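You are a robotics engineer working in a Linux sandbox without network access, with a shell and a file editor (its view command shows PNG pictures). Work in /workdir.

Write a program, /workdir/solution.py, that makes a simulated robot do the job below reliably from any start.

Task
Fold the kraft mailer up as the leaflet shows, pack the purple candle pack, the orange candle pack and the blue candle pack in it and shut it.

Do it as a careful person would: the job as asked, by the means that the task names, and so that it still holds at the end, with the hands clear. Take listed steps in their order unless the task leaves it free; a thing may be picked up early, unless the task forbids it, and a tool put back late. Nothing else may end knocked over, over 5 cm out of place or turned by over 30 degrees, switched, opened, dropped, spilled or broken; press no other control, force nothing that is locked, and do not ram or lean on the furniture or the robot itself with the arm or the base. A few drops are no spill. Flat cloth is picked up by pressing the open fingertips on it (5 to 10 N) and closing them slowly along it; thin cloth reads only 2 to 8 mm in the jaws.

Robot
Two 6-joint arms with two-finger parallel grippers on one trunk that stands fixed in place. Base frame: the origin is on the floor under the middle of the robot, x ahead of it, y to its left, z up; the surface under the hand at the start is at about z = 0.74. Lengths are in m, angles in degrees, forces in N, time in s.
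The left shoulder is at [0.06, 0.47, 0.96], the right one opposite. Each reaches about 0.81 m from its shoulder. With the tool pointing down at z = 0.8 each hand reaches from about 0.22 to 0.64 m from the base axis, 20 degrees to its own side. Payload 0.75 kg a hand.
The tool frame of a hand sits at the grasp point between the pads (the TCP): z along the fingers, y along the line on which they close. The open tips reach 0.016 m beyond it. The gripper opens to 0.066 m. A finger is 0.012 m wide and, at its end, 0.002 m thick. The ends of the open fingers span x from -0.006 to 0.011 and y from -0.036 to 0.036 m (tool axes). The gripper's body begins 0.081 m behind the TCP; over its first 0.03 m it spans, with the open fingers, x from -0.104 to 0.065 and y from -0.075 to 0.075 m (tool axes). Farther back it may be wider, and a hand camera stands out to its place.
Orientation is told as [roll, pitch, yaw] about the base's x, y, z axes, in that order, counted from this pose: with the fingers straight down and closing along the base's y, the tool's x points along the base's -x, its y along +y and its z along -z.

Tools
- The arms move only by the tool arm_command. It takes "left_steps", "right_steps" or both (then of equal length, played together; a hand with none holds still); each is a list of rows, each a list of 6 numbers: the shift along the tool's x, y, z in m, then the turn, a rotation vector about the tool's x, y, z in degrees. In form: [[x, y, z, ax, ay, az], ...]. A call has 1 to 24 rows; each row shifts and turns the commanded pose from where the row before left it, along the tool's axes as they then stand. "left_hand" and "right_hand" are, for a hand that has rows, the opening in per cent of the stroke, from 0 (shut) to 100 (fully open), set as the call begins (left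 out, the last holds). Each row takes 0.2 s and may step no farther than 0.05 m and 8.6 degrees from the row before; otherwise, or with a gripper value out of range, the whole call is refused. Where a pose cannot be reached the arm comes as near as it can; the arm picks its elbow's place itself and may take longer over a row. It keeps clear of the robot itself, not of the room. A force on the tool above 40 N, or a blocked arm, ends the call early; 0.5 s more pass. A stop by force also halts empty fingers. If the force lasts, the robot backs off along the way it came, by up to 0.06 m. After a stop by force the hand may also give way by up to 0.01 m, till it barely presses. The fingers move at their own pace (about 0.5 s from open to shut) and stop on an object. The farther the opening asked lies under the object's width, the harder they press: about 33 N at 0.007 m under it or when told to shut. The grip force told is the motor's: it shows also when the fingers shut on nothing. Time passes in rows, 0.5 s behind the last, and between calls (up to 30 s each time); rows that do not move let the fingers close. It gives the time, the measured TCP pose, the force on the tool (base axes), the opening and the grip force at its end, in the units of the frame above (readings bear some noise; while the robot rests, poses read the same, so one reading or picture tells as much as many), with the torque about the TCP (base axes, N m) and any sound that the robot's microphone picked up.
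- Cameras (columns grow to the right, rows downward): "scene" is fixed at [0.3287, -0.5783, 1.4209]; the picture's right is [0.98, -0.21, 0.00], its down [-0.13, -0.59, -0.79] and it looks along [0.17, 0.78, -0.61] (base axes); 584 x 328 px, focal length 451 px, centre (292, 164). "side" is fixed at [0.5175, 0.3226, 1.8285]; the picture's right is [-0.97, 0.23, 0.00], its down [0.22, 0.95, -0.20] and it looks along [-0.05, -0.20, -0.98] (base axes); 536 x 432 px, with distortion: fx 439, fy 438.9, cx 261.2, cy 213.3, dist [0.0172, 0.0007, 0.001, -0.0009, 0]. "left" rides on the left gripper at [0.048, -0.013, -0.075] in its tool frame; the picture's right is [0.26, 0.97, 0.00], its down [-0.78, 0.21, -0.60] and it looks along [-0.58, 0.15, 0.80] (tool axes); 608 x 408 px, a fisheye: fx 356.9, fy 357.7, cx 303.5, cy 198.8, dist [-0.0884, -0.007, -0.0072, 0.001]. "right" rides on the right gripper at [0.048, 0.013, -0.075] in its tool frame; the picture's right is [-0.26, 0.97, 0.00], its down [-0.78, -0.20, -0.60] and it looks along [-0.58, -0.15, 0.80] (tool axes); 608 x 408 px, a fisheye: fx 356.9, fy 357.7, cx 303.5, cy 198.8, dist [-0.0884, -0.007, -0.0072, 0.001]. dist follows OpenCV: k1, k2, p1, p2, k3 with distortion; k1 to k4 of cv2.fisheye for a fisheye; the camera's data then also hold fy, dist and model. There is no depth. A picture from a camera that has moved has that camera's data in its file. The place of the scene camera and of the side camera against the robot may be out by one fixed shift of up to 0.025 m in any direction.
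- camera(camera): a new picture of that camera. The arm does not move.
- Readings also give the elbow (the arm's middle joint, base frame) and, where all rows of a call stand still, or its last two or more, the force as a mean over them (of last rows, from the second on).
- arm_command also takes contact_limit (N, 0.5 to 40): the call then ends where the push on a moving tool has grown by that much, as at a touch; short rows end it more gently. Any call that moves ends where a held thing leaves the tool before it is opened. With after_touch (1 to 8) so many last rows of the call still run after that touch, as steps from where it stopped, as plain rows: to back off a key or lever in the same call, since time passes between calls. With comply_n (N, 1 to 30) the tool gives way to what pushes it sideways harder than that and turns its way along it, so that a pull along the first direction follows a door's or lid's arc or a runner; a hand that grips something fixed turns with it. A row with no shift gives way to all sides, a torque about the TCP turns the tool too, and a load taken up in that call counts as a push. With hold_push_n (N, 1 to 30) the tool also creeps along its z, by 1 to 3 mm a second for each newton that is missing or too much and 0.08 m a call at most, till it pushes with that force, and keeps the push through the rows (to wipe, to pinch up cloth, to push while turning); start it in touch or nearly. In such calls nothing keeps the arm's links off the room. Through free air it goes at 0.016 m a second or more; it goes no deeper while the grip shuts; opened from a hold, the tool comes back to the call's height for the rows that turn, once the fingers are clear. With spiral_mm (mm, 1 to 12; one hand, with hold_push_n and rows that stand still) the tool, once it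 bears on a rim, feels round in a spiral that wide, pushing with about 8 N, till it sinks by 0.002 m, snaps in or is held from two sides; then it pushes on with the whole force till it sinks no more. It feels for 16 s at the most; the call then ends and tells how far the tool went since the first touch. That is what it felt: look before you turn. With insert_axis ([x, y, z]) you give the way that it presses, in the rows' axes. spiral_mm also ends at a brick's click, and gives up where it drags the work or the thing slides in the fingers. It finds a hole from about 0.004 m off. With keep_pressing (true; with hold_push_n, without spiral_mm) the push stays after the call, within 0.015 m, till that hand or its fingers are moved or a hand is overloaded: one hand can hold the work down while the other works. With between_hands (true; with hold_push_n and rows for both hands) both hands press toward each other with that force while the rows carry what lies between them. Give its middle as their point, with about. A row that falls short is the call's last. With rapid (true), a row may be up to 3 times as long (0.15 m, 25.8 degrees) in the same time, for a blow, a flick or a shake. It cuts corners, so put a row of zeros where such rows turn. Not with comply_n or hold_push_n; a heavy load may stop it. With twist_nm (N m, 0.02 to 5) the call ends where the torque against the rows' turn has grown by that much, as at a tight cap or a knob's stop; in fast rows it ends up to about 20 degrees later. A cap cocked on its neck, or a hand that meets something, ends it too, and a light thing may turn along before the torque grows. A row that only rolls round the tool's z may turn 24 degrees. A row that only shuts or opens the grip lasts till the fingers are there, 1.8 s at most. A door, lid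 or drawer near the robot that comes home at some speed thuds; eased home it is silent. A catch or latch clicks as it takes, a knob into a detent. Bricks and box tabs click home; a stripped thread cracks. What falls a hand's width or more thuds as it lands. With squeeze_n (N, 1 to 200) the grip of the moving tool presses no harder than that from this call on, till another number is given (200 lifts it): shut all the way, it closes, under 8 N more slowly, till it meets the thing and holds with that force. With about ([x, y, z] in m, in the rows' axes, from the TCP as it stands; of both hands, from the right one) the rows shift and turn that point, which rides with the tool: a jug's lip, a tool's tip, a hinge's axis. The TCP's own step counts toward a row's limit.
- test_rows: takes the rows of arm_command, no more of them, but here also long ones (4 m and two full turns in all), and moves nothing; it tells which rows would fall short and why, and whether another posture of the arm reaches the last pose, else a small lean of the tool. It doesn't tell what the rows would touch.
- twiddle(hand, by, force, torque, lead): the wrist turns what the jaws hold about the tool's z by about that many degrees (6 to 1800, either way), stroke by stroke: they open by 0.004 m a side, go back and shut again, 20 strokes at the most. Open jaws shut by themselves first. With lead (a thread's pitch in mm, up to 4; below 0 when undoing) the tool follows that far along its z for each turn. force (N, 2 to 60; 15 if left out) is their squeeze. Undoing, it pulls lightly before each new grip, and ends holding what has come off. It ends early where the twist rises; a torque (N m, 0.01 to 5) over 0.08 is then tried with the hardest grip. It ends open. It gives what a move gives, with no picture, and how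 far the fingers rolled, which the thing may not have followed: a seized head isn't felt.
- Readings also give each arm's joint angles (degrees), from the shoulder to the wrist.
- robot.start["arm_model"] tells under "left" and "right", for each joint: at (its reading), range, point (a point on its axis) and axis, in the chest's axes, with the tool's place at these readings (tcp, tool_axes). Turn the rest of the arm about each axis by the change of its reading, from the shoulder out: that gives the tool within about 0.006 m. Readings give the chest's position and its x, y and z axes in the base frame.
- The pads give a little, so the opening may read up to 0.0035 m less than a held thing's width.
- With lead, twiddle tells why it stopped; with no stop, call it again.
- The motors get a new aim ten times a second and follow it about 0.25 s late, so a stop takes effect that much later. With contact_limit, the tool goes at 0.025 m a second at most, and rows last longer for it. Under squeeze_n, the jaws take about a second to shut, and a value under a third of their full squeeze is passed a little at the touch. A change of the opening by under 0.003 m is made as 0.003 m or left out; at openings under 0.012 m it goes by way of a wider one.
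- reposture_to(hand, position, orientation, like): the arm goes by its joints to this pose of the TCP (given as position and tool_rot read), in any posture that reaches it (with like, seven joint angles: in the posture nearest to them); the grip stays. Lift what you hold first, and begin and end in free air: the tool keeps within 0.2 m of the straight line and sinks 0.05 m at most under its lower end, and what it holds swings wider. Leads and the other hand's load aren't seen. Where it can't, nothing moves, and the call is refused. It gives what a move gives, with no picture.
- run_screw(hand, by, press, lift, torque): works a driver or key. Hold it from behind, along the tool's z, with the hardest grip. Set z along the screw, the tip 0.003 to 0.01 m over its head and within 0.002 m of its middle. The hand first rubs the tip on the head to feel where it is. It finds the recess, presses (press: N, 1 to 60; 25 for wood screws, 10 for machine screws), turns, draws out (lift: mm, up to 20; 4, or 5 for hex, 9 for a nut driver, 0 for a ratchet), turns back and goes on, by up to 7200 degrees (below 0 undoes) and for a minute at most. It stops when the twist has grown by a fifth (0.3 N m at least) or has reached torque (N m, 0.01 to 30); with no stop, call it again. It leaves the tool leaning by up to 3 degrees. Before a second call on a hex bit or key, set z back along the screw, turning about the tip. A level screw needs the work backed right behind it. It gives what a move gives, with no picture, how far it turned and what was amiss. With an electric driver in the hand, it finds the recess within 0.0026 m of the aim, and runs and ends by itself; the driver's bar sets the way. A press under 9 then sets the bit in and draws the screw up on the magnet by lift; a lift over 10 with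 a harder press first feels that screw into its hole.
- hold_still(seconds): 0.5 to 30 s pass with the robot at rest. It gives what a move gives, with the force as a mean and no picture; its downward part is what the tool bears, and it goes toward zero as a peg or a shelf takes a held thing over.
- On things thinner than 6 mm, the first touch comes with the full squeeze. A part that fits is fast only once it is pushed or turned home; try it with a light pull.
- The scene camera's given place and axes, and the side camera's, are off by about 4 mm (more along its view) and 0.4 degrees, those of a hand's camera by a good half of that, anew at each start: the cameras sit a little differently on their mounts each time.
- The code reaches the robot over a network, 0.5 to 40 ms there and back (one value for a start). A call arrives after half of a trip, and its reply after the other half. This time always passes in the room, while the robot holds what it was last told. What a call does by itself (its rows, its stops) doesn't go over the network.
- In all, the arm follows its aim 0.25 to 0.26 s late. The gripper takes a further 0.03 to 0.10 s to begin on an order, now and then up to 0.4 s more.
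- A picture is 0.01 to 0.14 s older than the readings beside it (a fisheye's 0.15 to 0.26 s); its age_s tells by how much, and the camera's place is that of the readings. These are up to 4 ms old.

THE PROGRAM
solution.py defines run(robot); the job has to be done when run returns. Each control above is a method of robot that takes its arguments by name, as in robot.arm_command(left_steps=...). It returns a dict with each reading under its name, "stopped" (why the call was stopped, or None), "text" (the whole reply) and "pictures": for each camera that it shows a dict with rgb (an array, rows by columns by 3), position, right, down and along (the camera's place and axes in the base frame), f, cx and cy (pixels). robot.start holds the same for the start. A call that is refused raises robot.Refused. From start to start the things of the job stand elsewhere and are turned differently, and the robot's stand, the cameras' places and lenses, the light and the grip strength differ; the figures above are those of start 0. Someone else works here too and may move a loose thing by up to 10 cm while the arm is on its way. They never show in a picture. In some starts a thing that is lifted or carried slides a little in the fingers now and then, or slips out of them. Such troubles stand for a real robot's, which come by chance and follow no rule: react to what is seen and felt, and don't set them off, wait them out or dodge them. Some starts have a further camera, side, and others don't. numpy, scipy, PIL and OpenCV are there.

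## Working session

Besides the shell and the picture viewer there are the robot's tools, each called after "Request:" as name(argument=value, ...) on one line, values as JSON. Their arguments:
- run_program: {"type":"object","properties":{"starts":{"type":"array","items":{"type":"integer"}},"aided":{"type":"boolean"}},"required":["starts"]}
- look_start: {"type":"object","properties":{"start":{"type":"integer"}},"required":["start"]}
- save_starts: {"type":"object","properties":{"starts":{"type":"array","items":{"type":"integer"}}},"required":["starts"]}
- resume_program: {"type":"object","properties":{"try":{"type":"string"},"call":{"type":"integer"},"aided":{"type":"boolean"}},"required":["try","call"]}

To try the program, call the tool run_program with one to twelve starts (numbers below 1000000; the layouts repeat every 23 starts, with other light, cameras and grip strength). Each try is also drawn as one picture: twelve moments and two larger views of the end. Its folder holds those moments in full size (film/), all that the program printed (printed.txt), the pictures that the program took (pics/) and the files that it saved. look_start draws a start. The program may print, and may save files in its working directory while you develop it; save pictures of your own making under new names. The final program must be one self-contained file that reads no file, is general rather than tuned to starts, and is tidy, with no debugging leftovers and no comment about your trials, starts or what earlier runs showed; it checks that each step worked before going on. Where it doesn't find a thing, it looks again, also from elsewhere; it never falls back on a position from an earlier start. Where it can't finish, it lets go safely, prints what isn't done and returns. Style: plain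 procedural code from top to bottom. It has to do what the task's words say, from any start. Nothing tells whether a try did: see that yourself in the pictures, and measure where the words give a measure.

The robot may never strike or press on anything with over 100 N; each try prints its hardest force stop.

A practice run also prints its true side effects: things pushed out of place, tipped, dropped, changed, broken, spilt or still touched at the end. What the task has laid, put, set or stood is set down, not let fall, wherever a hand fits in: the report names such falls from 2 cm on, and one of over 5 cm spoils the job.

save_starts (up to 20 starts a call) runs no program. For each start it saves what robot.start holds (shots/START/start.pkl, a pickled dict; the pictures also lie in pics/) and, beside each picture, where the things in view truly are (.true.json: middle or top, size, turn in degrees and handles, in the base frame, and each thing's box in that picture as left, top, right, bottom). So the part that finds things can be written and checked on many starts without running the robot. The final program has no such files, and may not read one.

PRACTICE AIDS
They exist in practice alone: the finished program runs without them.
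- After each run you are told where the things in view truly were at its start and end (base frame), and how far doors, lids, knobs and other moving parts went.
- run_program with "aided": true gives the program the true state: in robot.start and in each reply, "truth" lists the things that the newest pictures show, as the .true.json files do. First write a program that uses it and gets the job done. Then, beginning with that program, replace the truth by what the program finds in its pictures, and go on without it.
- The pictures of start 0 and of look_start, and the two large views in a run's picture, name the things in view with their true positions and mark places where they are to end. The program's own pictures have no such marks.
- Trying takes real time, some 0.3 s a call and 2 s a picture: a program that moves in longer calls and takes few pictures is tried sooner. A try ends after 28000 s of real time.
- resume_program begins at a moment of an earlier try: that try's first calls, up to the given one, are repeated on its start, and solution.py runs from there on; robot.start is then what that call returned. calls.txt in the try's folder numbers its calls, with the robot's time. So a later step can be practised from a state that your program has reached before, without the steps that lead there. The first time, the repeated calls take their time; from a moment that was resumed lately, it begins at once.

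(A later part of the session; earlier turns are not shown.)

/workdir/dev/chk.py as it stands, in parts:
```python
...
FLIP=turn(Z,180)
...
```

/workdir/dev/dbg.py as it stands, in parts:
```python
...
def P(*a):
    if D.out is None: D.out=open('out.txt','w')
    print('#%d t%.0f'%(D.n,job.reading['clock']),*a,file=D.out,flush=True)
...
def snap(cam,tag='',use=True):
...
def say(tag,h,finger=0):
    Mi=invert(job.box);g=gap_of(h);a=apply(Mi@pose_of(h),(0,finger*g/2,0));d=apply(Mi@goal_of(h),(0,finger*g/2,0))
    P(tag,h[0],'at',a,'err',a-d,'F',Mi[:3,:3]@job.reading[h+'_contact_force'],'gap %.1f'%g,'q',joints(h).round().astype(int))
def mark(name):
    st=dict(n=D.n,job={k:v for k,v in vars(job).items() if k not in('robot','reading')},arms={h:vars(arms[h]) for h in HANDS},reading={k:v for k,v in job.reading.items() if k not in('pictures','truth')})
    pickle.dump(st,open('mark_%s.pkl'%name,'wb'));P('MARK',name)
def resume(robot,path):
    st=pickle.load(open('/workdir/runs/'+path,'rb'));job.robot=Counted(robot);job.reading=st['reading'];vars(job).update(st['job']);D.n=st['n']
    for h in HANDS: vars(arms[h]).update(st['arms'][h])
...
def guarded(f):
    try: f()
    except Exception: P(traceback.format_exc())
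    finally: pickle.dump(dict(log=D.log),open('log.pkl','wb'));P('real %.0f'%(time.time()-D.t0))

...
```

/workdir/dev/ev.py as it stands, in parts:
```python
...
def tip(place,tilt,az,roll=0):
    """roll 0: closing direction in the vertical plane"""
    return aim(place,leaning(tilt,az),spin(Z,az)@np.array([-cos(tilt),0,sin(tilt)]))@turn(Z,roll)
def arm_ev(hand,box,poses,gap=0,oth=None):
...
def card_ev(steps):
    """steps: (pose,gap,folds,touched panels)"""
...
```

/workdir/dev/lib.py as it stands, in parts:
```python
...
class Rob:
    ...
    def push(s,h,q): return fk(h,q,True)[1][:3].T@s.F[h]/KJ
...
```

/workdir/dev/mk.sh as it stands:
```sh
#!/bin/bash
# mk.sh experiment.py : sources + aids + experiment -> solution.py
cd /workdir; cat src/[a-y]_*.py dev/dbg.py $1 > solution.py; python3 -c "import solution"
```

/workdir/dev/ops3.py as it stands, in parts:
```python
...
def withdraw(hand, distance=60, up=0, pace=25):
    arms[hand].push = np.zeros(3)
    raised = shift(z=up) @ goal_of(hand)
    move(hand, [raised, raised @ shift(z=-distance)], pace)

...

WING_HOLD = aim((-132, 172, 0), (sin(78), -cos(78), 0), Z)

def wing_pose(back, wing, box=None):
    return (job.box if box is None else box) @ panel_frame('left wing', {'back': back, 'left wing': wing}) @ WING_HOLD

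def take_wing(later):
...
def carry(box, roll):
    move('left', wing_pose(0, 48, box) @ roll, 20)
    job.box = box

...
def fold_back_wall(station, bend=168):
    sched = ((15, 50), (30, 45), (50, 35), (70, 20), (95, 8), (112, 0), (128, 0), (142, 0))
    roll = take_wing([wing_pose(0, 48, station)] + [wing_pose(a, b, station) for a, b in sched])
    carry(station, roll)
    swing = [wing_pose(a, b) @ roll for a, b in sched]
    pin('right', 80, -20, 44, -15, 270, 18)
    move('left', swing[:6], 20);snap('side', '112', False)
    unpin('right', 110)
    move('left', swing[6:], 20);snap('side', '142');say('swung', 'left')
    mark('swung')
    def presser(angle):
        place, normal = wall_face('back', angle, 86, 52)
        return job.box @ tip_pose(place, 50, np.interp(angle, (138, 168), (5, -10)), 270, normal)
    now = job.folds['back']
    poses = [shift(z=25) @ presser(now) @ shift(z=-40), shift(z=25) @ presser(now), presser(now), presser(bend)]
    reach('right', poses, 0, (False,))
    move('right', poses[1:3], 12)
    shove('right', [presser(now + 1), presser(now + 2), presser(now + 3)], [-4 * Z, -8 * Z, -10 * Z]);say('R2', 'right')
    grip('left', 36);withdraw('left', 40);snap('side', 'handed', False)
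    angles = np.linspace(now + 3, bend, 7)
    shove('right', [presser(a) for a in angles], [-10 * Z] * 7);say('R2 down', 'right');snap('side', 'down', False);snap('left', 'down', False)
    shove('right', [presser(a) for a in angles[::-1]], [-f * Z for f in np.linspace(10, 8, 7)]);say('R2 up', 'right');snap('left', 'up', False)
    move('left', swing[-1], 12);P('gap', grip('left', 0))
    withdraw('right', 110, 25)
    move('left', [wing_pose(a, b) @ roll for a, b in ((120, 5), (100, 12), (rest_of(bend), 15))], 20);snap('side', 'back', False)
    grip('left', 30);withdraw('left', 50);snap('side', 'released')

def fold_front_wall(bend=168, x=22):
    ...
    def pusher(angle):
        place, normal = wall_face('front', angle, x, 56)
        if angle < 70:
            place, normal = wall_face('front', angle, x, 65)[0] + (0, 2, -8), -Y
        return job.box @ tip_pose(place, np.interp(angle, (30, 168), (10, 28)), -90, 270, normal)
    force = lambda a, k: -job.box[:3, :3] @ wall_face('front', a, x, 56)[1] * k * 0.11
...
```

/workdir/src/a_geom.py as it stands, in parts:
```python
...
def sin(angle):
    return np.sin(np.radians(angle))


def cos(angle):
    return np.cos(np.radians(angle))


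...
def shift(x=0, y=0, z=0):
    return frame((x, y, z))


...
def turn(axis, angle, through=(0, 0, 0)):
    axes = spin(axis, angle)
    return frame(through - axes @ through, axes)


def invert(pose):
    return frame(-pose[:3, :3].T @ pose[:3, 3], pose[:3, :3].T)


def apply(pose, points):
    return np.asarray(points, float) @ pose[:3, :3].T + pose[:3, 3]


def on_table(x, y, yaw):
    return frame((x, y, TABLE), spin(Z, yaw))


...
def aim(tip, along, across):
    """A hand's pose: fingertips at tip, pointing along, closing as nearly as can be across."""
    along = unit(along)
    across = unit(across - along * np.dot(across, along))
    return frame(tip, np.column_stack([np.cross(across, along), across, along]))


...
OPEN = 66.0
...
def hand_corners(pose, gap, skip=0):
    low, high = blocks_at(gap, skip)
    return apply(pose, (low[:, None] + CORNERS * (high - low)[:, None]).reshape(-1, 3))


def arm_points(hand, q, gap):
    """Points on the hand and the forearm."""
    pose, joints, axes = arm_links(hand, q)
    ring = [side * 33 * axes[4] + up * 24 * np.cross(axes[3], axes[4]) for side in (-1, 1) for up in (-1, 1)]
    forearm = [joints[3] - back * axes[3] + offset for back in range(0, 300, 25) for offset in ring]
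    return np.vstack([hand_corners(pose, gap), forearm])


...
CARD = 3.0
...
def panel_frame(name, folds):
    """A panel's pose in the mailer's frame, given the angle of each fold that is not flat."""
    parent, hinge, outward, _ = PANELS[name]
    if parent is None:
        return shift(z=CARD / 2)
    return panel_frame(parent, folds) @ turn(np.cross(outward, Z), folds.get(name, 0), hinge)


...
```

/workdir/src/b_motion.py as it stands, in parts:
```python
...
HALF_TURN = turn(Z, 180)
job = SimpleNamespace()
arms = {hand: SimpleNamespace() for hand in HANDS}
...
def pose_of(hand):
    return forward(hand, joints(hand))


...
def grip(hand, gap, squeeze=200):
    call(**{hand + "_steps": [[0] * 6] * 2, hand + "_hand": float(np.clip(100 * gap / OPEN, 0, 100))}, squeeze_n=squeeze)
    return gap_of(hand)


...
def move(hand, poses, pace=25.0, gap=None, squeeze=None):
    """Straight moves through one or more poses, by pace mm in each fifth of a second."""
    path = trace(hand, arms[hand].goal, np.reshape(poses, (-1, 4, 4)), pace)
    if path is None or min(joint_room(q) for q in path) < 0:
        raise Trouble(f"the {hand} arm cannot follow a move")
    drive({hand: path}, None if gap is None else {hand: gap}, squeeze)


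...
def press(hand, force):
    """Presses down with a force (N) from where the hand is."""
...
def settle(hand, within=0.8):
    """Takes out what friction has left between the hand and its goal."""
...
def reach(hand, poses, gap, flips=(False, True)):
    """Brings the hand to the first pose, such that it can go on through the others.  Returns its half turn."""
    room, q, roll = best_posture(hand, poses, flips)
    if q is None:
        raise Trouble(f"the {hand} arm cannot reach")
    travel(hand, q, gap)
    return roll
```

Request:
resume_program(try="026_start3", call=41, aided=true)

```text
start 3: the program ran to its end; ended at 126 s after 44 calls; force stops 0; side effects: mailer left dust is still touched; picture: runs/032_start3/film.png
truly, at the start (base frame, m): kraft mailer middle [0.362, 0.038, 0.741], turned -51.0 degrees; candle pack middle [0.321, -0.263, 0.787], turned -179.0 degrees; kraft mailer inside top [0.365, 0.041, 0.743], turned -51.0 degrees; candle pack middle [0.322, -0.327, 0.787], turned -179.0 degrees; candle pack middle [0.324, -0.391, 0.787], turned -179.0 degrees; kraft mailer front wall middle [0.295, -0.016, 0.741], turned to 0.0 degrees (shut 90.0, open 0.0); order rack middle [0.322, -0.327, 0.756], turned -179.0 degrees; kraft mailer left front ear middle [0.218, 0.08, 0.741], turned to -0.0 degrees (shut 90.0, open 0.0); kraft mailer right front ear middle [0.374, -0.112, 0.741], turned to -0.0 degrees (shut 90.0, open 0.0); kraft mailer left outer wall middle [0.277, 0.144, 0.741], turned to -0.0 degrees (shut 90.0, open 0.0); red t-shirt middle [0.67, -0.457, 0.767], its own corners (two of the hem, then the upper outer ends) [[0.644, -0.534, 0.745], [0.567, -0.38, 0.745], [0.695, -0.393, 0.745], [0.683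, -0.478, 0.745]], the middle of its top edge [0.697, -0.39, 0.746], 19% lying open; kraft mailer right outer wall middle [0.448, -0.067, 0.741], turned to -0.0 degrees (shut 90.0, open 0.0); kraft mailer back wall middle [0.43, 0.093, 0.741], turned to -0.0 degrees (shut 90.0, open 0.0); kraft mailer left wall top middle [0.254, 0.171, 0.741], turned to -0.0 degrees (shut 90.0, open 0.0); plastic tray middle [0.65, -0.47, 0.758], turned -90.0 degrees; kraft mailer left back ear middle [0.35, 0.188, 0.741], turned to 0.0 degrees (shut 90.0, open 0.0)
truly, at the end (base frame, m): kraft mailer middle [0.381, 0.243, 0.741], turned -94.0 degrees; candle pack middle [0.321, -0.263, 0.787], turned -179.0 degrees; kraft mailer inside top [0.385, 0.242, 0.743], turned -94.0 degrees; candle pack middle [0.322, -0.327, 0.787], turned -179.0 degrees; candle pack middle [0.324, -0.391, 0.787], turned -179.0 degrees; kraft mailer left lid wing middle [0.356, 0.361, 0.819], turned to 1.3 degrees (shut 90.0, open 0.0); kraft mailer right lid wing middle [0.34, 0.129, 0.82], turned to -1.0 degrees (shut 90.0, open 0.0); kraft mailer left wall top middle [0.394, 0.414, 0.742], turned to 0.0 degrees (shut 90.0, open 0.0); kraft mailer left outer wall middle [0.391, 0.378, 0.741], turned to -0.0 degrees (shut 90.0, open 0.0); kraft mailer left back ear middle [0.422, 0.364, 0.764], turned to -0.3 degrees (shut 90.0, open 0.0); kraft mailer left front ear middle [0.305, 0.372, 0.742], turned to 0.4 degrees (shut 90.0, open 0.0); kraft mailer left inner wall middle [0.396, 0.449, 0.742], turned to 0.0 degrees (shut 90.0, open 0.0); kraft mailer right wall top middle [0.368, 0.071, 0.741], turned to 0.0 degrees (shut 90.0, open 0.0); kraft mailer right back ear middle [0.404, 0.117, 0.764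], turned to -0.3 degrees (shut 90.0, open 0.0); kraft mailer right outer wall middle [0.371, 0.107, 0.741], turned to -0.0 degrees (shut 90.0, open 0.0); kraft mailer right inner wall middle [0.366, 0.036, 0.742], turned to 0.0 degrees (shut 90.0, open 0.0)
truly, parts that move: kraft mailer front wall turns from 90 (shut) to 0 (open) degrees: 0 at the start, 0 to 0.1 on the way, 0.1 at the end; kraft mailer left front ear turns from 90 (shut) to 0 (open) degrees: -0 at the start, -0 to 0.4 on the way, 0.4 at the end; kraft mailer right front ear turns from 90 (shut) to 0 (open) degrees: -0 at the start, -0 to 1.4 on the way, 1.3 at the end; kraft mailer left outer wall turns from 90 (shut) to 0 (open) degrees: -0 at the start, -0 to 0.1 on the way, -0 at the end; kraft mailer right outer wall turns from 90 (shut) to 0 (open) degrees: -0 at the start, -0 to 0.7 on the way, -0 at the end; kraft mailer back wall turns from 90 (shut) to 0 (open) degrees: -0 at the start, -0 to 101.7 on the way, 101.7 at the end; kraft mailer left wall top turns from 90 (shut) to 0 (open) degrees: -0 at the start, -0 to -0 on the way, 0 at the end; kraft mailer left back ear turns from 90 (shut) to 0 (open) degrees: 0 at the start, -0.3 to 0.2 on the way, -0.3 at the end
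```

```bash
cd /workdir && cat runs/032_start3/out.txt | cut -c1-170
```

```text
#45 t61 wing gap 4.0
#51 t67 [0] S0 side ([0.394, 0.235, 0.742], -60.0, 0) {'Lwi': 26}
#55 t76 pin l at [84.6 23.1  3. ] err [-0.4 -1.9 -1.1] F [-2.9 -1.4 24.5] gap 0.0 q [-26  41  92 -35  45 -81]
#56 t76 [1] pinned side ([0.394, 0.235, 0.741], -60.0, 0) {}
#63 t86 down r at [  83.6 -124.6    0.8] err [-1.4  1.1  1.7] F [ 1.5 -1.1  7.7] gap 15.5 q [ 71  58  59 -26  44 -33]
#64 t87 in r at [  85.5 -113.4    0.6] err [0.5 1.2 1.8] F [ 11.4 -26.4  10. ] gap 17.2 q [ 70  60  54 -26  46 -36]
#65 t91 arc r at [104.4 -82.7  28.4] err [ 19.4   2.3 -21.5] F [ 11.4 -15.5   3. ] gap 15.8 q [ 66  63  42 -20  56 -44]
#66 t91 [2] arc right ([0.398, 0.239, 0.741], -60.0, 0) {}
#70 t95 [3] front side ([0.397, 0.239, 0.742], -60.0, 0) {}
#71 t99 MARK front
#74 t106 wing gap 3.0
#80 t116 pin r at [ 78.6 -21.    7.1] err [-1.4 -1.   1.6] F [ 7.5 -3.6 17.2] gap 0.0 q [ 63  62  57  15  18 -20]
#82 t122 [4] 112 side ([0.382, 0.246, 0.741], -93.0, 0) {'Lwi': 1, 'Rou': 1, 'Rbaea': 1, 'Rfrea': 1, 'ba': 102}
#85 t126 [5] 142 side ([0.381, 0.243, 0.741], -94.0, 0) {'Lwi': 1, 'Rwi': -1}
#85 t126 swung l at [-133.9  -30.4   77.5] err [ 1.2 -0.6  3.4] F [-0.6  2.5  5. ] gap 2.0 q [ 24  44 125 -70  87  41]
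#85 t126 MARK swung
#85 t126 Traceback (most recent call last):
  File "solution.py", line 630, in guarded
    try: f()
         ~^^
  File "solution.py", line 776, in go
    fold_back_wall(S1);mark('back')
    ~~~~~~~~~~~~~~^^^^
  File "solution.py", line 735, in fold_back_wall
    reach('right', poses, 0, (False,))
    ~~~~~^^^^^^^^^^^^^^^^^^^^^^^^^^^^^
  File "solution.py", line 579, in reach
    raise Trouble(f"the {hand} arm cannot reach")
<run_path>.Trouble: the right arm cannot reach

#85 t126 real 89
```

```bash
cd /workdir/dev && cat > s3.py <<'E'
from ev import *
def finger_pose(place, outward, tilt, gap):
    along, up = -sin(tilt) * outward - cos(tilt) * Z, -cos(tilt) * outward + sin(tilt) * Z
    return aim(place + up * gap / 2, along, up)
ST=[(405,245,-75),(400,245,-70),(415,245,-82)]
for px,py,t,az,roll in((115,15,44,-25,270),(115,15,44,-25,90),(115,15,44,-25,0),(115,15,44,-25,180),(115,35,46,-30,270),(130,30,44,-20,270)):
  pinp=tip((px,py,5),t,az,roll)
  print(px,py,t,az,roll,[round(arm_ev('right',on_table(*s),[pinp])[0]) for s in ST])
  for x in(85,60):
    for f in(0,1):
        R=[]
        for s in ST:
            B=on_table(*s);q=arm_ev('right',B,[pinp])[4]
            ps=[finger_pose(np.array([x,-54-r*cos(a),r*sin(a)+z]),-Y,12,24)@(FLIP if f else np.eye(4)) for r,a,z in((72,0,30),(72,0,0),(60,20,0),(60,45,0))]
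            R.append(np.round(arm_ev('left',B,ps,24,arm_points('right',q[0],0))[1:4]).tolist() if q else -99)
        print('    ',x,f,R)
E
time python3 s3.py
```

```text
115 15 44 -25 270 [-1, -7, 3]
     85 0 [[37.0, 34.0, -3.0], [36.0, 40.0, -3.0], [4.0, 31.0, -3.0]]
     85 1 [[11.0, 33.0, 2.0], [11.0, 38.0, 2.0], [11.0, 30.0, 2.0]]
     60 0 [[40.0, 28.0, 18.0], [39.0, 32.0, 18.0], [42.0, 27.0, 18.0]]
     60 1 [[12.0, 26.0, 11.0], [12.0, 30.0, 11.0], [12.0, 27.0, 11.0]]
115 15 44 -25 90 [0, -6, 4]
     85 0 [[37.0, 34.0, 2.0], [36.0, 40.0, 2.0], [39.0, 31.0, 2.0]]
     85 1 [[11.0, 33.0, 3.0], [11.0, 38.0, 3.0], [11.0, 30.0, 3.0]]
     60 0 [[40.0, 28.0, 22.0], [39.0, 32.0, 22.0], [42.0, 27.0, 22.0]]
     60 1 [[12.0, 26.0, 16.0], [12.0, 30.0, 16.0], [12.0, 27.0, 16.0]]
115 15 44 -25 0 [-1, -8, 4]
     85 0 [[37.0, 34.0, 5.0], [36.0, 40.0, 5.0], [39.0, 31.0, 5.0]]
     85 1 [[11.0, 33.0, 11.0], [11.0, 38.0, 11.0], [11.0, 30.0, 11.0]]
     60 0 [[40.0, 28.0, 25.0], [39.0, 32.0, 25.0], [42.0, 27.0, 25.0]]
     60 1 [[12.0, 26.0, 19.0], [12.0, 30.0, 19.0], [12.0, 27.0, 19.0]]
115 15 44 -25 180 [0, -6, 4]
     85 0 [[37.0, 34.0, -8.0], [36.0, 40.0, -8.0], [39.0, 31.0, -8.0]]
     85 1 [[11.0, 33.0, -1.0], [11.0, 38.0, -1.0], [4.0, 30.0, -1.0]]
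     60 0 [[40.0, 28.0, -8.0], [39.0, 32.0, -8.0], [42.0, 27.0, -8.0]]
     60 1 [[-3.0, 26.0, -6.0], [12.0, 30.0, -6.0], [12.0, 27.0, -6.0]]
115 35 46 -30 270 [-4, -99, 1]
     85 0 [[37.0, 34.0, 3.0], -99, [39.0, 31.0, 3.0]]
     85 1 [[11.0, 33.0, 8.0], -99, [11.0, 30.0, 8.0]]
     60 0 [[40.0, 28.0, 22.0], -99, [42.0, 27.0, 22.0]]
     60 1 [[12.0, 26.0, 19.0], -99, [12.0, 27.0, 19.0]]
130 30 44 -20 270 [-6, -99, 2]
     85 0 [[37.0, 34.0, 23.0], -99, [39.0, 31.0, 23.0]]
     85 1 [[11.0, 33.0, 22.0], -99, [11.0, 30.0, 22.0]]
     60 0 [[40.0, 28.0, 32.0], -99, [42.0, 27.0, 32.0]]
     60 1 [[12.0, 26.0, 39.0], -99, [12.0, 27.0, 39.0]]
real	0m1.221s
user	0m1.242s
sys	0m0.080s
```

```bash
cd /workdir/dev && cat > s4.py <<'E'
from ev import *
B=on_table(384,244,-95)
E='left front ear'
for G in(60,68,76):
  g=aim((-132,-88,0),(sin(G),cos(G),0),Z)
  for f in(0,1):
    F=FLIP if f else np.eye(4)
    at=panel_frame(E,{E:26})@g;at=turn(Y,44-26,at[:3,3])@at@F
    print(G,f,'approach',card_ev([(at,24,{'back':87,E:26},(E,))]),round(hand_corners(at,24)[:,2].min()),np.round(arm_ev('left',B,[at@shift(z=-40),at],24)[1:3]))
    for th,e in((0,55),(25,55),(50,55),(70,50),(90,40),(110,25)):
        fo={'front':th,E:e,'back':87};p=panel_frame(E,fo)@g@F;c=card_ev([(p,3,fo,(E,))])
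        print('    ',th,e,round(c[0]),c[1],round(c[2]),np.round(arm_ev('left',B,[at,p],3)[1:3]),end=';')
    print()
E
time python3 s4.py
```

```text
60 0 approach (np.float64(19.21999833344282), 'left front ear', np.float64(6.753087274572225)) 1 [ 18. -35.]
     0 55 16 left front ear 34 [ 16. -35.];     25 55 16 left front ear 63 [ 20. -35.];     50 55 16 left front ear 63 [  2. -35.];     70 50 -4 left wing 53 [-13. -35.];     90 40 -2 left wing 24 [-28. -35.];     110 25 -3 left inner -6 [ 10. -35.];
60 1 approach (np.float64(19.21999833344282), 'left front ear', np.float64(8.837062385949219)) 1 [18. -0.]
     0 55 16 left front ear 37 [16. 12.];     25 55 16 left front ear 63 [21. 14.];     50 55 16 left front ear 60 [21. 14.];     70 50 -7 left wing 37 [21. 14.];     90 40 2 left inner -5 [21. 14.];     110 25 -5 left inner -37 [17. 14.];
68 0 approach (np.float64(19.72171334500385), 'left front ear', np.float64(12.360583609004781)) 2 [ 24. -21.]
     0 55 16 left front ear 39 [ 21. -19.];     25 55 16 left front ear 61 [ 25. -19.];     50 55 16 left front ear 58 [  1. -19.];     70 50 -9 left wing 39 [-12. -19.];     90 40 8 left inner 9 [  8. -19.];     110 25 -13 left inner -20 [  5. -19.];
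68 1 approach (np.float64(19.72171334500385), 'left front ear', np.float64(14.072854934810128)) 2 [24. 17.]
     0 55 16 left front ear 41 [21. 24.];     25 55 16 left front ear 60 [26. 26.];     50 55 16 left front ear 55 [26. 26.];     70 50 -11 left wing 16 [26. 26.];     90 40 -11 left inner -25 [18. 26.];     110 25 0 left inner -55 [13. 26.];
76 0 approach (np.float64(20.534862386062187), 'left front ear', np.float64(15.83880357085779)) 2 [30. -5.]
     0 55 17 left front ear 43 [26. -5.];     25 55 17 left front ear 58 [26. -5.];     50 55 16 left wing 53 [ 1. -5.];     70 50 -14 left wing 24 [13. -5.];     90 40 -5 left inner -5 [ 2. -5.];     110 25 -14 left inner -33 [ 0. -5.];
76 1 approach (np.float64(20.534862386062187), 'left front ear', np.float64(16.944592769981348)) 3 [31. 36.]
     0 55 17 left front ear 44 [27. 37.];     25 55 17 left front ear 56 [31. 40.];     50 55 11 left wing 43 [31. 40.];     70 50 -14 left wing -4 [24. 40.];     90 40 -10 left inner -44 [13. 40.];     110 25 -7 left inner -71 [ 9. 40.];
real	0m1.317s
user	0m1.365s
sys	0m0.114s
```

```bash
cd /workdir && python3 - <<'E'
s=open('dev/ops3.py').read()
a=s.index("WING_HOLD =");b=s.index("def finger_pose")
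s=s[:a]+'''WING, EAR = 'left wing', 'left front ear'
HOLDS = {WING: aim((-132, 172, 0), (sin(78), -cos(78), 0), Z), EAR: aim((-131, -87, 0), (sin(68), cos(68), 0), Z) @ HALF_TURN}

def hold_pose(flap, wall, angle, box=None):
    folds = {'back' if flap == WING else 'front': wall, flap: angle}
    return (job.box if box is None else box) @ panel_frame(flap, folds) @ HOLDS[flap]

def entry_pose(flap):
    at = hold_pose(flap, job.folds.get('front', 0) if flap == EAR else 0, job.folds[flap] + 3)
    return turn(job.box[:3, 1], (37 if flap == WING else 41) - job.folds[flap], at[:3, 3]) @ at

def take_flap(flap, later):
    at = entry_pose(flap)
    roll = reach('left', [at @ shift(z=-40), at, hold_pose(flap, 0, 50)] + later, 24, (False, True) if flap == WING else (False,))
    move('left', at @ roll, 12)
    P('flap gap', grip('left', 0))
    move('left', hold_pose(flap, 0, 50) @ roll, 20)
    return roll

def edge_pose(inner, outward, gap, angle):
    return job.box @ turn(np.cross(outward, Z), angle, inner) @ aim(inner + outward * gap / 2, -Z, outward)

def lift_flap(hand, edge, outward, spare=4, force=16, top=56):
    inner = np.array(edge, float) - (OPEN - spare) * outward + CARD * Z
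    roll = reach(hand, [edge_pose(inner + 40 * Z, outward, OPEN, -2)] + [edge_pose(inner, outward, OPEN, a) for a in (-2, 30, top)], OPEN)
    fb = -1 if roll[1, 1] > 0 else 1
    move(hand, edge_pose(inner + 8 * Z, outward, OPEN, -2) @ roll, 15);settle(hand);say('hover',hand,fb)
    move(hand, edge_pose(inner - Z, outward, OPEN, -2) @ roll, 6)
    press(hand, force);say('press %.0f'%arms[hand].push[2],hand,fb)
    gap = grip(hand, 0, 4);say('squeeze',hand,fb)
    inner = apply(invert(job.box) @ pose_of(hand) @ roll, (0, -gap / 2, 0)) * (1, 1, 0) + CARD * Z
    for a, pace in ((6, 7), (15, 10), (top, 12)):
        move(hand, edge_pose(inner, outward, gap, a) @ roll, pace)
    say('rot',hand,fb);snap(hand,'rot%d'%a,False)
    move(hand, edge_pose(inner, outward, gap, 35) @ roll, 25)
    move(hand, [edge_pose(inner, outward, OPEN, a) @ roll for a in (35, 10)], 20, gap=OPEN, squeeze=200)
    arms[hand].push = np.zeros(3)
    move(hand, [edge_pose(inner + z * Z, outward, OPEN, 10) @ roll for z in (4, 15, 50)], 15)
    snap(hand,'free')

def start_front_wall(station):
    lift_flap('left', (-149, -81, 0), -X)
    if getattr(D,'dry',0): job.folds[EAR]=26
    swing = [hold_pose(EAR, a, 55, station) for a in (0, 25, 52)]
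    take_flap(EAR, swing)
    move('left', swing[0], 20);job.box = station
    move('left', [shift(z=1) @ p for p in swing[1:]], 15);snap('left', 'swung', False);say('swung', 'left')
    move('left', hold_pose(EAR, 22, 32), 20);grip('left', 24);withdraw('left', 45);snap('left', 'free');snap('side', 'free')

'''+s[b:]
s=s.replace('''    roll = take_wing([wing_pose(0, 48, station)] + [wing_pose(a, b, station) for a, b in sched])
    carry(station, roll)
''','''    wing_pose = lambda a, b: hold_pose(WING, a, b, station)
    roll = take_flap(WING, [wing_pose(0, 50)] + [wing_pose(a, b) for a, b in sched])
    move('left', wing_pose(0, 50) @ roll, 20);job.box = station
''')
s=s.replace("    now = job.folds['back']\n","    now = 136\n")
s=s.replace("snap('side', '142');","snap('side', '142');snap('scene','142');")
s=s.replace("np.interp(angle, (30, 168), (10, 28))","np.interp(angle, (25, 168), (8, 28))")
open('dev/ops3.py','w').write(s)
E
cat > dev/e8.py <<'E'

def run(robot):
    resume(robot,'026_start3/mark_a.pkl');guarded(go)
def go():
    S1=on_table(386,245,-95);S2=on_table(398,245,-98)
    fold_back_wall(S1);snap('scene');mark('back')
    if getattr(D,'dry',0): job.folds.update(back=87)
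    start_front_wall(S2);mark('front')
    if getattr(D,'dry',0): job.folds.update(front=23)
    fold_front_wall();mark('walls')
E
dev/mk.sh "dev/ops3.py dev/e8.py" && python3 dev/dry.py | cut -c1-170 | grep -v '\] .* \[\] {}'| tail -28
```

```text
#45 t60 flap gap 0.0
#52 t72 pin r at [ 80.  -20.    5.5] err [-0.  0. -0.] F [-0.8  1.3 -0.5] gap 0.0 q [ 63  62  57  15  18 -19]
#58 t81 swung l at [-132.   -39.    74.1] err [-0.  0. -0.] F [-0.4 -0.  -5. ] gap 0.0 q [ 24  44 125 -70  87  42]
#58 t81 MARK swung
#61 t86 R2 r at [86.  18.4 39.8] err [ 0.  0. -0.] F [-0.8  1.3 -0.5] gap 0.0 q [ 54  64  50  52  34 -71]
#65 t90 R2 down r at [86.   4.3 18. ] err [0. 0. 0.] F [-0.8  1.3 -0.5] gap 0.0 q [ 59  60  61  52  15 -61]
#68 t92 R2 up r at [86.  18.4 39.8] err [ 0.  0. -0.] F [-0.8  1.3 -0.5] gap 0.0 q [ 54  64  50  52  34 -71]
#71 t94 gap 0.0
#78 t101 MARK back
#80 t107 hover l at [-87. -81.  11.] err [0. 0. 0.] F [-0.4 -0.  -5. ] gap 66.0 q [-19  15 137  -4  27 -11]
#84 t111 press -32 l at [-87. -81.   2.] err [-0.  0.  0.] F [-0.4 -0.  -5. ] gap 66.0 q [-19  17 137  -5  25 -10]
#85 t112 squeeze l at [-90.  -81.    1.9] err [-0.  0.  0.] F [-0.4 -0.  -5. ] gap 60.0 q [-19  17 137  -5  25 -10]
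#88 t118 rot l at [-90. -81.   3.] err [0. 0. 0.] F [-0.4 -0.  -5. ] gap 60.0 q [-50  39 112  37  78 -70]
#96 t129 flap gap 0.0
#100 t134 swung l at [-117.7  -54.2   44.2] err [-0.  0.  0.] F [-0.4 -0.1 -5. ] gap 0.0 q [  0  32 109 -30  72   4]
#105 t137 MARK front
#110 t146 pin r at [110.   30.    5.5] err [ 0.  0. -0.] F [-0.9  1.3 -0.5] gap 0.0 q [ 58  61  60  22  17 -28]
#114 t153 mid l at [ 22.  -59.   57.6] err [0. 0. 0.] F [-0.4 -0.1 -5. ] gap 0.0 q [-47  13 128  24  28 -59]
#116 t156 down l at [22.   0.2 16. ] err [0. 0. 0.] F [-0.4 -0.1 -5. ] gap 0.0 q [-45  25 125  66  18 -99]
#121 t160 MARK walls
#121 t160 real 4
```

```bash
cd /workdir && wc -l src/*.py dev/*.py && cat src/a_geom.py
```

```text
  273 src/a_geom.py
  308 src/b_motion.py
    9 dev/c1.py
   16 dev/c2.py
    8 dev/c3.py
   14 dev/c4.py
   48 dev/cam.py
   33 dev/chk.py
   54 dev/dbg.py
   27 dev/dry.py
   38 dev/e1.py
   26 dev/e2.py
   10 dev/e3.py
   29 dev/e4.py
   10 dev/e5.py
   19 dev/e6.py
   11 dev/e7.py
   10 dev/e8.py
   35 dev/ev.py
  197 dev/lib.py
    9 dev/mont.py
   43 dev/ops1.py
   28 dev/ops2.py
  154 dev/ops3.py
    8 dev/ov.py
   25 dev/s1.py
   35 dev/s2.py
   16 dev/s3.py
   13 dev/s4.py
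   13 dev/t1.py
    6 dev/t2.py
   24 dev/t3.py
   11 dev/t4.py
   27 dev/t5.py
   20 dev/t6.py
   12 dev/t7.py
    5 dev/t8.py
   58 dev/vis.py
 1682 total
"""Folds a kraft mailer, packs three candle packs in it and shuts it.

Lengths are in mm and angles in degrees unless a name says otherwise.  A pose is a 4 x 4 matrix.
A hand's pose is that of the point between its fingertips, with the tool's axes.
"""
from types import SimpleNamespace

import cv2
import numpy as np
from scipy import ndimage
from scipy.optimize import least_squares
from scipy.spatial import cKDTree
from scipy.spatial.transform import Rotation

TABLE = 740.0
HANDS = ("left", "right")
X, Y, Z = np.eye(3)


class Trouble(Exception):
    """A step cannot be done, or did not work."""


# ---------------------------------------------------------------- geometry

def sin(angle):
    return np.sin(np.radians(angle))


def cos(angle):
    return np.cos(np.radians(angle))


def unit(vector):
    vector = np.asarray(vector, float)
    return vector / np.linalg.norm(vector, axis=-1, keepdims=True)


def wrap(angle):
    return (angle + 180) % 360 - 180


def frame(place=(0, 0, 0), axes=np.eye(3)):
    pose = np.eye(4)
    pose[:3, :3] = axes
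    pose[:3, 3] = place
    return pose


def shift(x=0, y=0, z=0):
    return frame((x, y, z))


def spin(axis, angle):
    """Matrix of a turn about a unit axis."""
    k = np.array([[0, -axis[2], axis[1]], [axis[2], 0, -axis[0]], [-axis[1], axis[0], 0]])
    return np.eye(3) + sin(angle) * k + (1 - cos(angle)) * k @ k


def turn(axis, angle, through=(0, 0, 0)):
    axes = spin(axis, angle)
    return frame(through - axes @ through, axes)


def invert(pose):
    return frame(-pose[:3, :3].T @ pose[:3, 3], pose[:3, :3].T)


def apply(pose, points):
    return np.asarray(points, float) @ pose[:3, :3].T + pose[:3, 3]


def on_table(x, y, yaw):
    return frame((x, y, TABLE), spin(Z, yaw))


def yaw_of(pose):
    return np.degrees(np.arctan2(pose[1, 0], pose[0, 0]))


def rotation_between(a, b):
    return Rotation.from_matrix(a[:3, :3].T @ b[:3, :3]).as_rotvec(degrees=True)


def blend(a, b, share):
    axes = a[:3, :3] @ Rotation.from_rotvec(share * rotation_between(a, b), degrees=True).as_matrix()
    return frame(a[:3, 3] + share * (b[:3, 3] - a[:3, 3]), axes)


def steps_between(a, b, length, angle):
    return max(np.linalg.norm(b[:3, 3] - a[:3, 3]) / length, np.linalg.norm(rotation_between(a, b)) / angle)


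def aim(tip, along, across):
    """A hand's pose: fingertips at tip, pointing along, closing as nearly as can be across."""
    along = unit(along)
    across = unit(across - along * np.dot(across, along))
    return frame(tip, np.column_stack([np.cross(across, along), across, along]))


def leaning(tilt, toward):
    """The direction of fingers whose hand leans by tilt toward the given azimuth."""
    return np.array([-sin(tilt) * cos(toward), -sin(tilt) * sin(toward), -cos(tilt)])


# ---------------------------------------------------------------- the arms

SHOULDER = {"left": np.array([60.0, 470, 960]), "right": np.array([60.0, -470, 960])}
JOINT_SIGN = {"left": np.array([-1, 1, 1, -1, 1, -1]), "right": np.ones(6)}
JOINT_RANGE = np.array([[-175, 175], [-104, 70], [18, 178], [-175, 175], [-105, 126], [-175, 175]])
UPPER_ARM = np.array([59.5, 0, 300])
FOREARM = 300.0
TIP = np.array([2.0, 0, 18])  # from the tool's grasp point
HAND_LENGTH = np.array([0, 0, 200.0]) + TIP
DOWN = np.diag([-1.0, 1, -1])
OPEN = 66.0


def arm_links(hand, q):
    """The hand's pose, and a point on and the direction of each joint's axis."""
    r1 = spin(Z, q[0])
    r2 = r1 @ spin(Y, q[1])
    r3 = r2 @ spin(Y, q[2])
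    r4 = r3 @ spin(Z, q[3])
    r5 = r4 @ spin(Y, q[4])
    r6 = r5 @ spin(Z, q[5])
    elbow = SHOULDER[hand] + r2 @ UPPER_ARM
    wrist = elbow + FOREARM * r3[:, 2]
    points = np.array([SHOULDER[hand], SHOULDER[hand], elbow, wrist, wrist, wrist])
    axes = np.array([r1[:, 2], r2[:, 1], r3[:, 1], r4[:, 2], r5[:, 1], r6[:, 2]])
    return frame(wrist + r6 @ HAND_LENGTH, r6), points, axes


def forward(hand, q):
    return arm_links(hand, q)[0]


def postures(hand, pose):
    """The two sets of joint angles, one for each way to bend the wrist, that give a pose."""
    wrist = apply(pose, -HAND_LENGTH) - SHOULDER[hand]
    upper = np.linalg.norm(UPPER_ARM)
    kink = np.arctan2(UPPER_ARM[0], UPPER_ARM[2])
    c = (wrist @ wrist - upper ** 2 - FOREARM ** 2) / (2 * upper * FOREARM)
    if abs(c) > 1:
        return []
    bend = np.arccos(c)
    pitch = np.arctan2(np.hypot(*wrist[:2]), wrist[2]) - np.arctan2(FOREARM * np.sin(bend), upper + FOREARM * c)
    arm = np.degrees([np.arctan2(wrist[1], wrist[0]), pitch - kink, bend + kink])
    w = (spin(Z, arm[0]) @ spin(Y, arm[1] + arm[2])).T @ pose[:3, :3]
    return [np.r_[arm, np.degrees([np.arctan2(s * w[1, 2], s * w[0, 2]), s * np.arccos(np.clip(w[2, 2], -1, 1)),
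                                   np.arctan2(s * w[2, 1], -s * w[2, 0])])] for s in (1, -1)]


def nearest_posture(hand, pose, near):
    found = [near + wrap(q - near) for q in postures(hand, pose)]
    return min(found, key=lambda q: np.abs(q - near).sum()) if found else None


def joint_room(q):
    """How far a posture is from the joints' stops and from a straight wrist."""
    return min((q - JOINT_RANGE[:, 0]).min(), (JOINT_RANGE[:, 1] - q).min(), 2 * (abs(q[4]) - 5))


def hand_blocks():
    """The hand as boxes (lowest corner, highest corner), and the finger that each moves with."""
    blocks = [((-24, -76, -120), (18, 76, -90), 0), ((-37, -45, -153), (23, 45, -118), 0),
              ((-108, -23, -158), (-57, 23, -106), 0), ((-62, -25, -158), (-22, 25, -122), 0),
              ((15, -28, -118), (64, 28, -88), 0), ((-27, -35, -243), (23, 35, -153), 0)]
    for finger in (1, -1):
        for back in range(10, 100, 10):
            flare = min(68, back - 3)
            near, far = sorted([finger * 0.09 * (back - 10), finger * (2 + 0.37 * flare)])
            blocks.append(((-5 - 0.42 * flare, near, -back), (5 + 0.28 * flare, far, 10 - back), finger))
    return [np.array(column, float) for column in zip(*blocks)]


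BLOCK_LOW, BLOCK_HIGH, BLOCK_FINGER = hand_blocks()
CORNERS = np.array([[i, j, k] for i in (0, 1) for j in (0, 1) for k in (0, 1)])


def blocks_at(gap, skip):
    """The hand's boxes at an opening, without the last skip mm of the fingers."""
    keep = BLOCK_HIGH[:, 2] <= -skip
    offset = np.outer(BLOCK_FINGER * gap / 2, Y)
    return (BLOCK_LOW + offset)[keep], (BLOCK_HIGH + offset)[keep]


def hand_clearance(pose, gap, points, skip=0):
    """The least distance from the hand to some points; below 0 where they are inside it."""
    low, high = blocks_at(gap, skip)
    local = apply(invert(pose), points)[:, None]
    outside = np.maximum(low - local, local - high)
    return (np.linalg.norm(np.maximum(outside, 0), axis=2) + np.minimum(outside.max(2), 0)).min()


def hand_corners(pose, gap, skip=0):
    low, high = blocks_at(gap, skip)
    return apply(pose, (low[:, None] + CORNERS * (high - low)[:, None]).reshape(-1, 3))


def arm_points(hand, q, gap):
    """Points on the hand and the forearm."""
    pose, joints, axes = arm_links(hand, q)
    ring = [side * 33 * axes[4] + up * 24 * np.cross(axes[3], axes[4]) for side in (-1, 1) for up in (-1, 1)]
    forearm = [joints[3] - back * axes[3] + offset for back in range(0, 300, 25) for offset in ring]
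    return np.vstack([hand_corners(pose, gap), forearm])


# ---------------------------------------------------------------- the mailer
# Its frame has the origin on the table under the middle of the base, x to the right and y toward the lid.
# A panel's own frame is that of the flat blank with z = 0 in the middle of the card.

CARD = 3.0
WALL_HINGE, LID_HINGE, TUCK_HINGE = 54.0, 118.7, 225.0
EAR_HINGE, WING_HINGE = 99.8, 92.0
OUTER_HINGE, TOP_HINGE, INNER_HINGE, INNER_EDGE = 103.3, 168.3, 175.3, 239.3
SIDES = {"left": -1, "right": 1}
ENDS = {"front": -1, "back": 1}


def mirrored(half):
    return half + [(-x, y) for x, y in reversed(half)]


def mailer_panels():
    """Each panel's parent, a point on its hinge, the way that it points from there, and its outline."""
    panels = {
        "base": (None, None, None, mirrored([(OUTER_HINGE, -54), (OUTER_HINGE, 54)])),
        "front": ("base", -WALL_HINGE * Y, -Y, mirrored([(3, -108.5), (9, -113), (12, -119), (99, -119), (99, -54)])),
        "back": ("base", WALL_HINGE * Y, Y, mirrored([(99, 54), (99, LID_HINGE)])),
        "lid": ("back", LID_HINGE * Y, Y, mirrored([(WING_HINGE, LID_HINGE), (WING_HINGE, TUCK_HINGE)])),
        "tuck": ("lid", TUCK_HINGE * Y, Y, mirrored([(88, TUCK_HINGE), (88, 266), (84.5, 277), (77, 283), (70, 284.5)])),
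    }
    ear = [(EAR_HINGE, 57.3), (145.5, 57.3), (149, 61), (149, 101.5), (127, 115.7), (EAR_HINGE, 117.7)]
    wing = [(92, 121), (110, 126.5), (125, 138), (137, 151), (149, 168), (149, 199.5), (92, 220.5)]
    for side, s in SIDES.items():
        for end, e in ENDS.items():
            panels[f"{side} {end} ear"] = (end, s * EAR_HINGE * X, s * X, [(s * x, e * y) for x, y in ear])
        panels[f"{side} wing"] = ("lid", s * WING_HINGE * X, s * X, [(s * x, y) for x, y in wing])
        for name, parent, near, far, wide, narrow in (
                ("outer", "base", OUTER_HINGE, TOP_HINGE, 55.3, 55.3),
                ("top", f"{side} outer", TOP_HINGE, INNER_HINGE, 53, 52),
                ("inner", f"{side} top", INNER_HINGE, INNER_EDGE, 51.6, 48)):
            outline = [(s * near, -wide), (s * far, -narrow), (s * far, narrow), (s * near, wide)]
            panels[f"{side} {name}"] = (parent, s * near * X, s * X, outline)
    return panels


PANELS = mailer_panels()


def panel_frame(name, folds):
    """A panel's pose in the mailer's frame, given the angle of each fold that is not flat."""
    parent, hinge, outward, _ = PANELS[name]
    if parent is None:
        return shift(z=CARD / 2)
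    return panel_frame(parent, folds) @ turn(np.cross(outward, Z), folds.get(name, 0), hinge)


def panel_samples(name, spacing=6.0):
    outline = np.array(PANELS[name][3], np.float32)
    xs, ys = (np.arange(low + 2, high, spacing) for low, high in zip(outline.min(0), outline.max(0)))
    points = [(x, y) for x in xs for y in ys if cv2.pointPolygonTest(outline, (float(x), float(y)), False) > 0]
    for a, b in zip(outline, np.roll(outline, -1, 0)):
        points += list(np.linspace(a, b, int(np.linalg.norm(b - a) / spacing) + 1, endpoint=False))
    return np.column_stack([points, np.zeros(len(points))])


SAMPLES = {name: panel_samples(name) for name in PANELS}


def mailer_points(folds, without=()):
    return np.vstack([apply(panel_frame(name, folds), SAMPLES[name]) for name in PANELS if name not in without])
```

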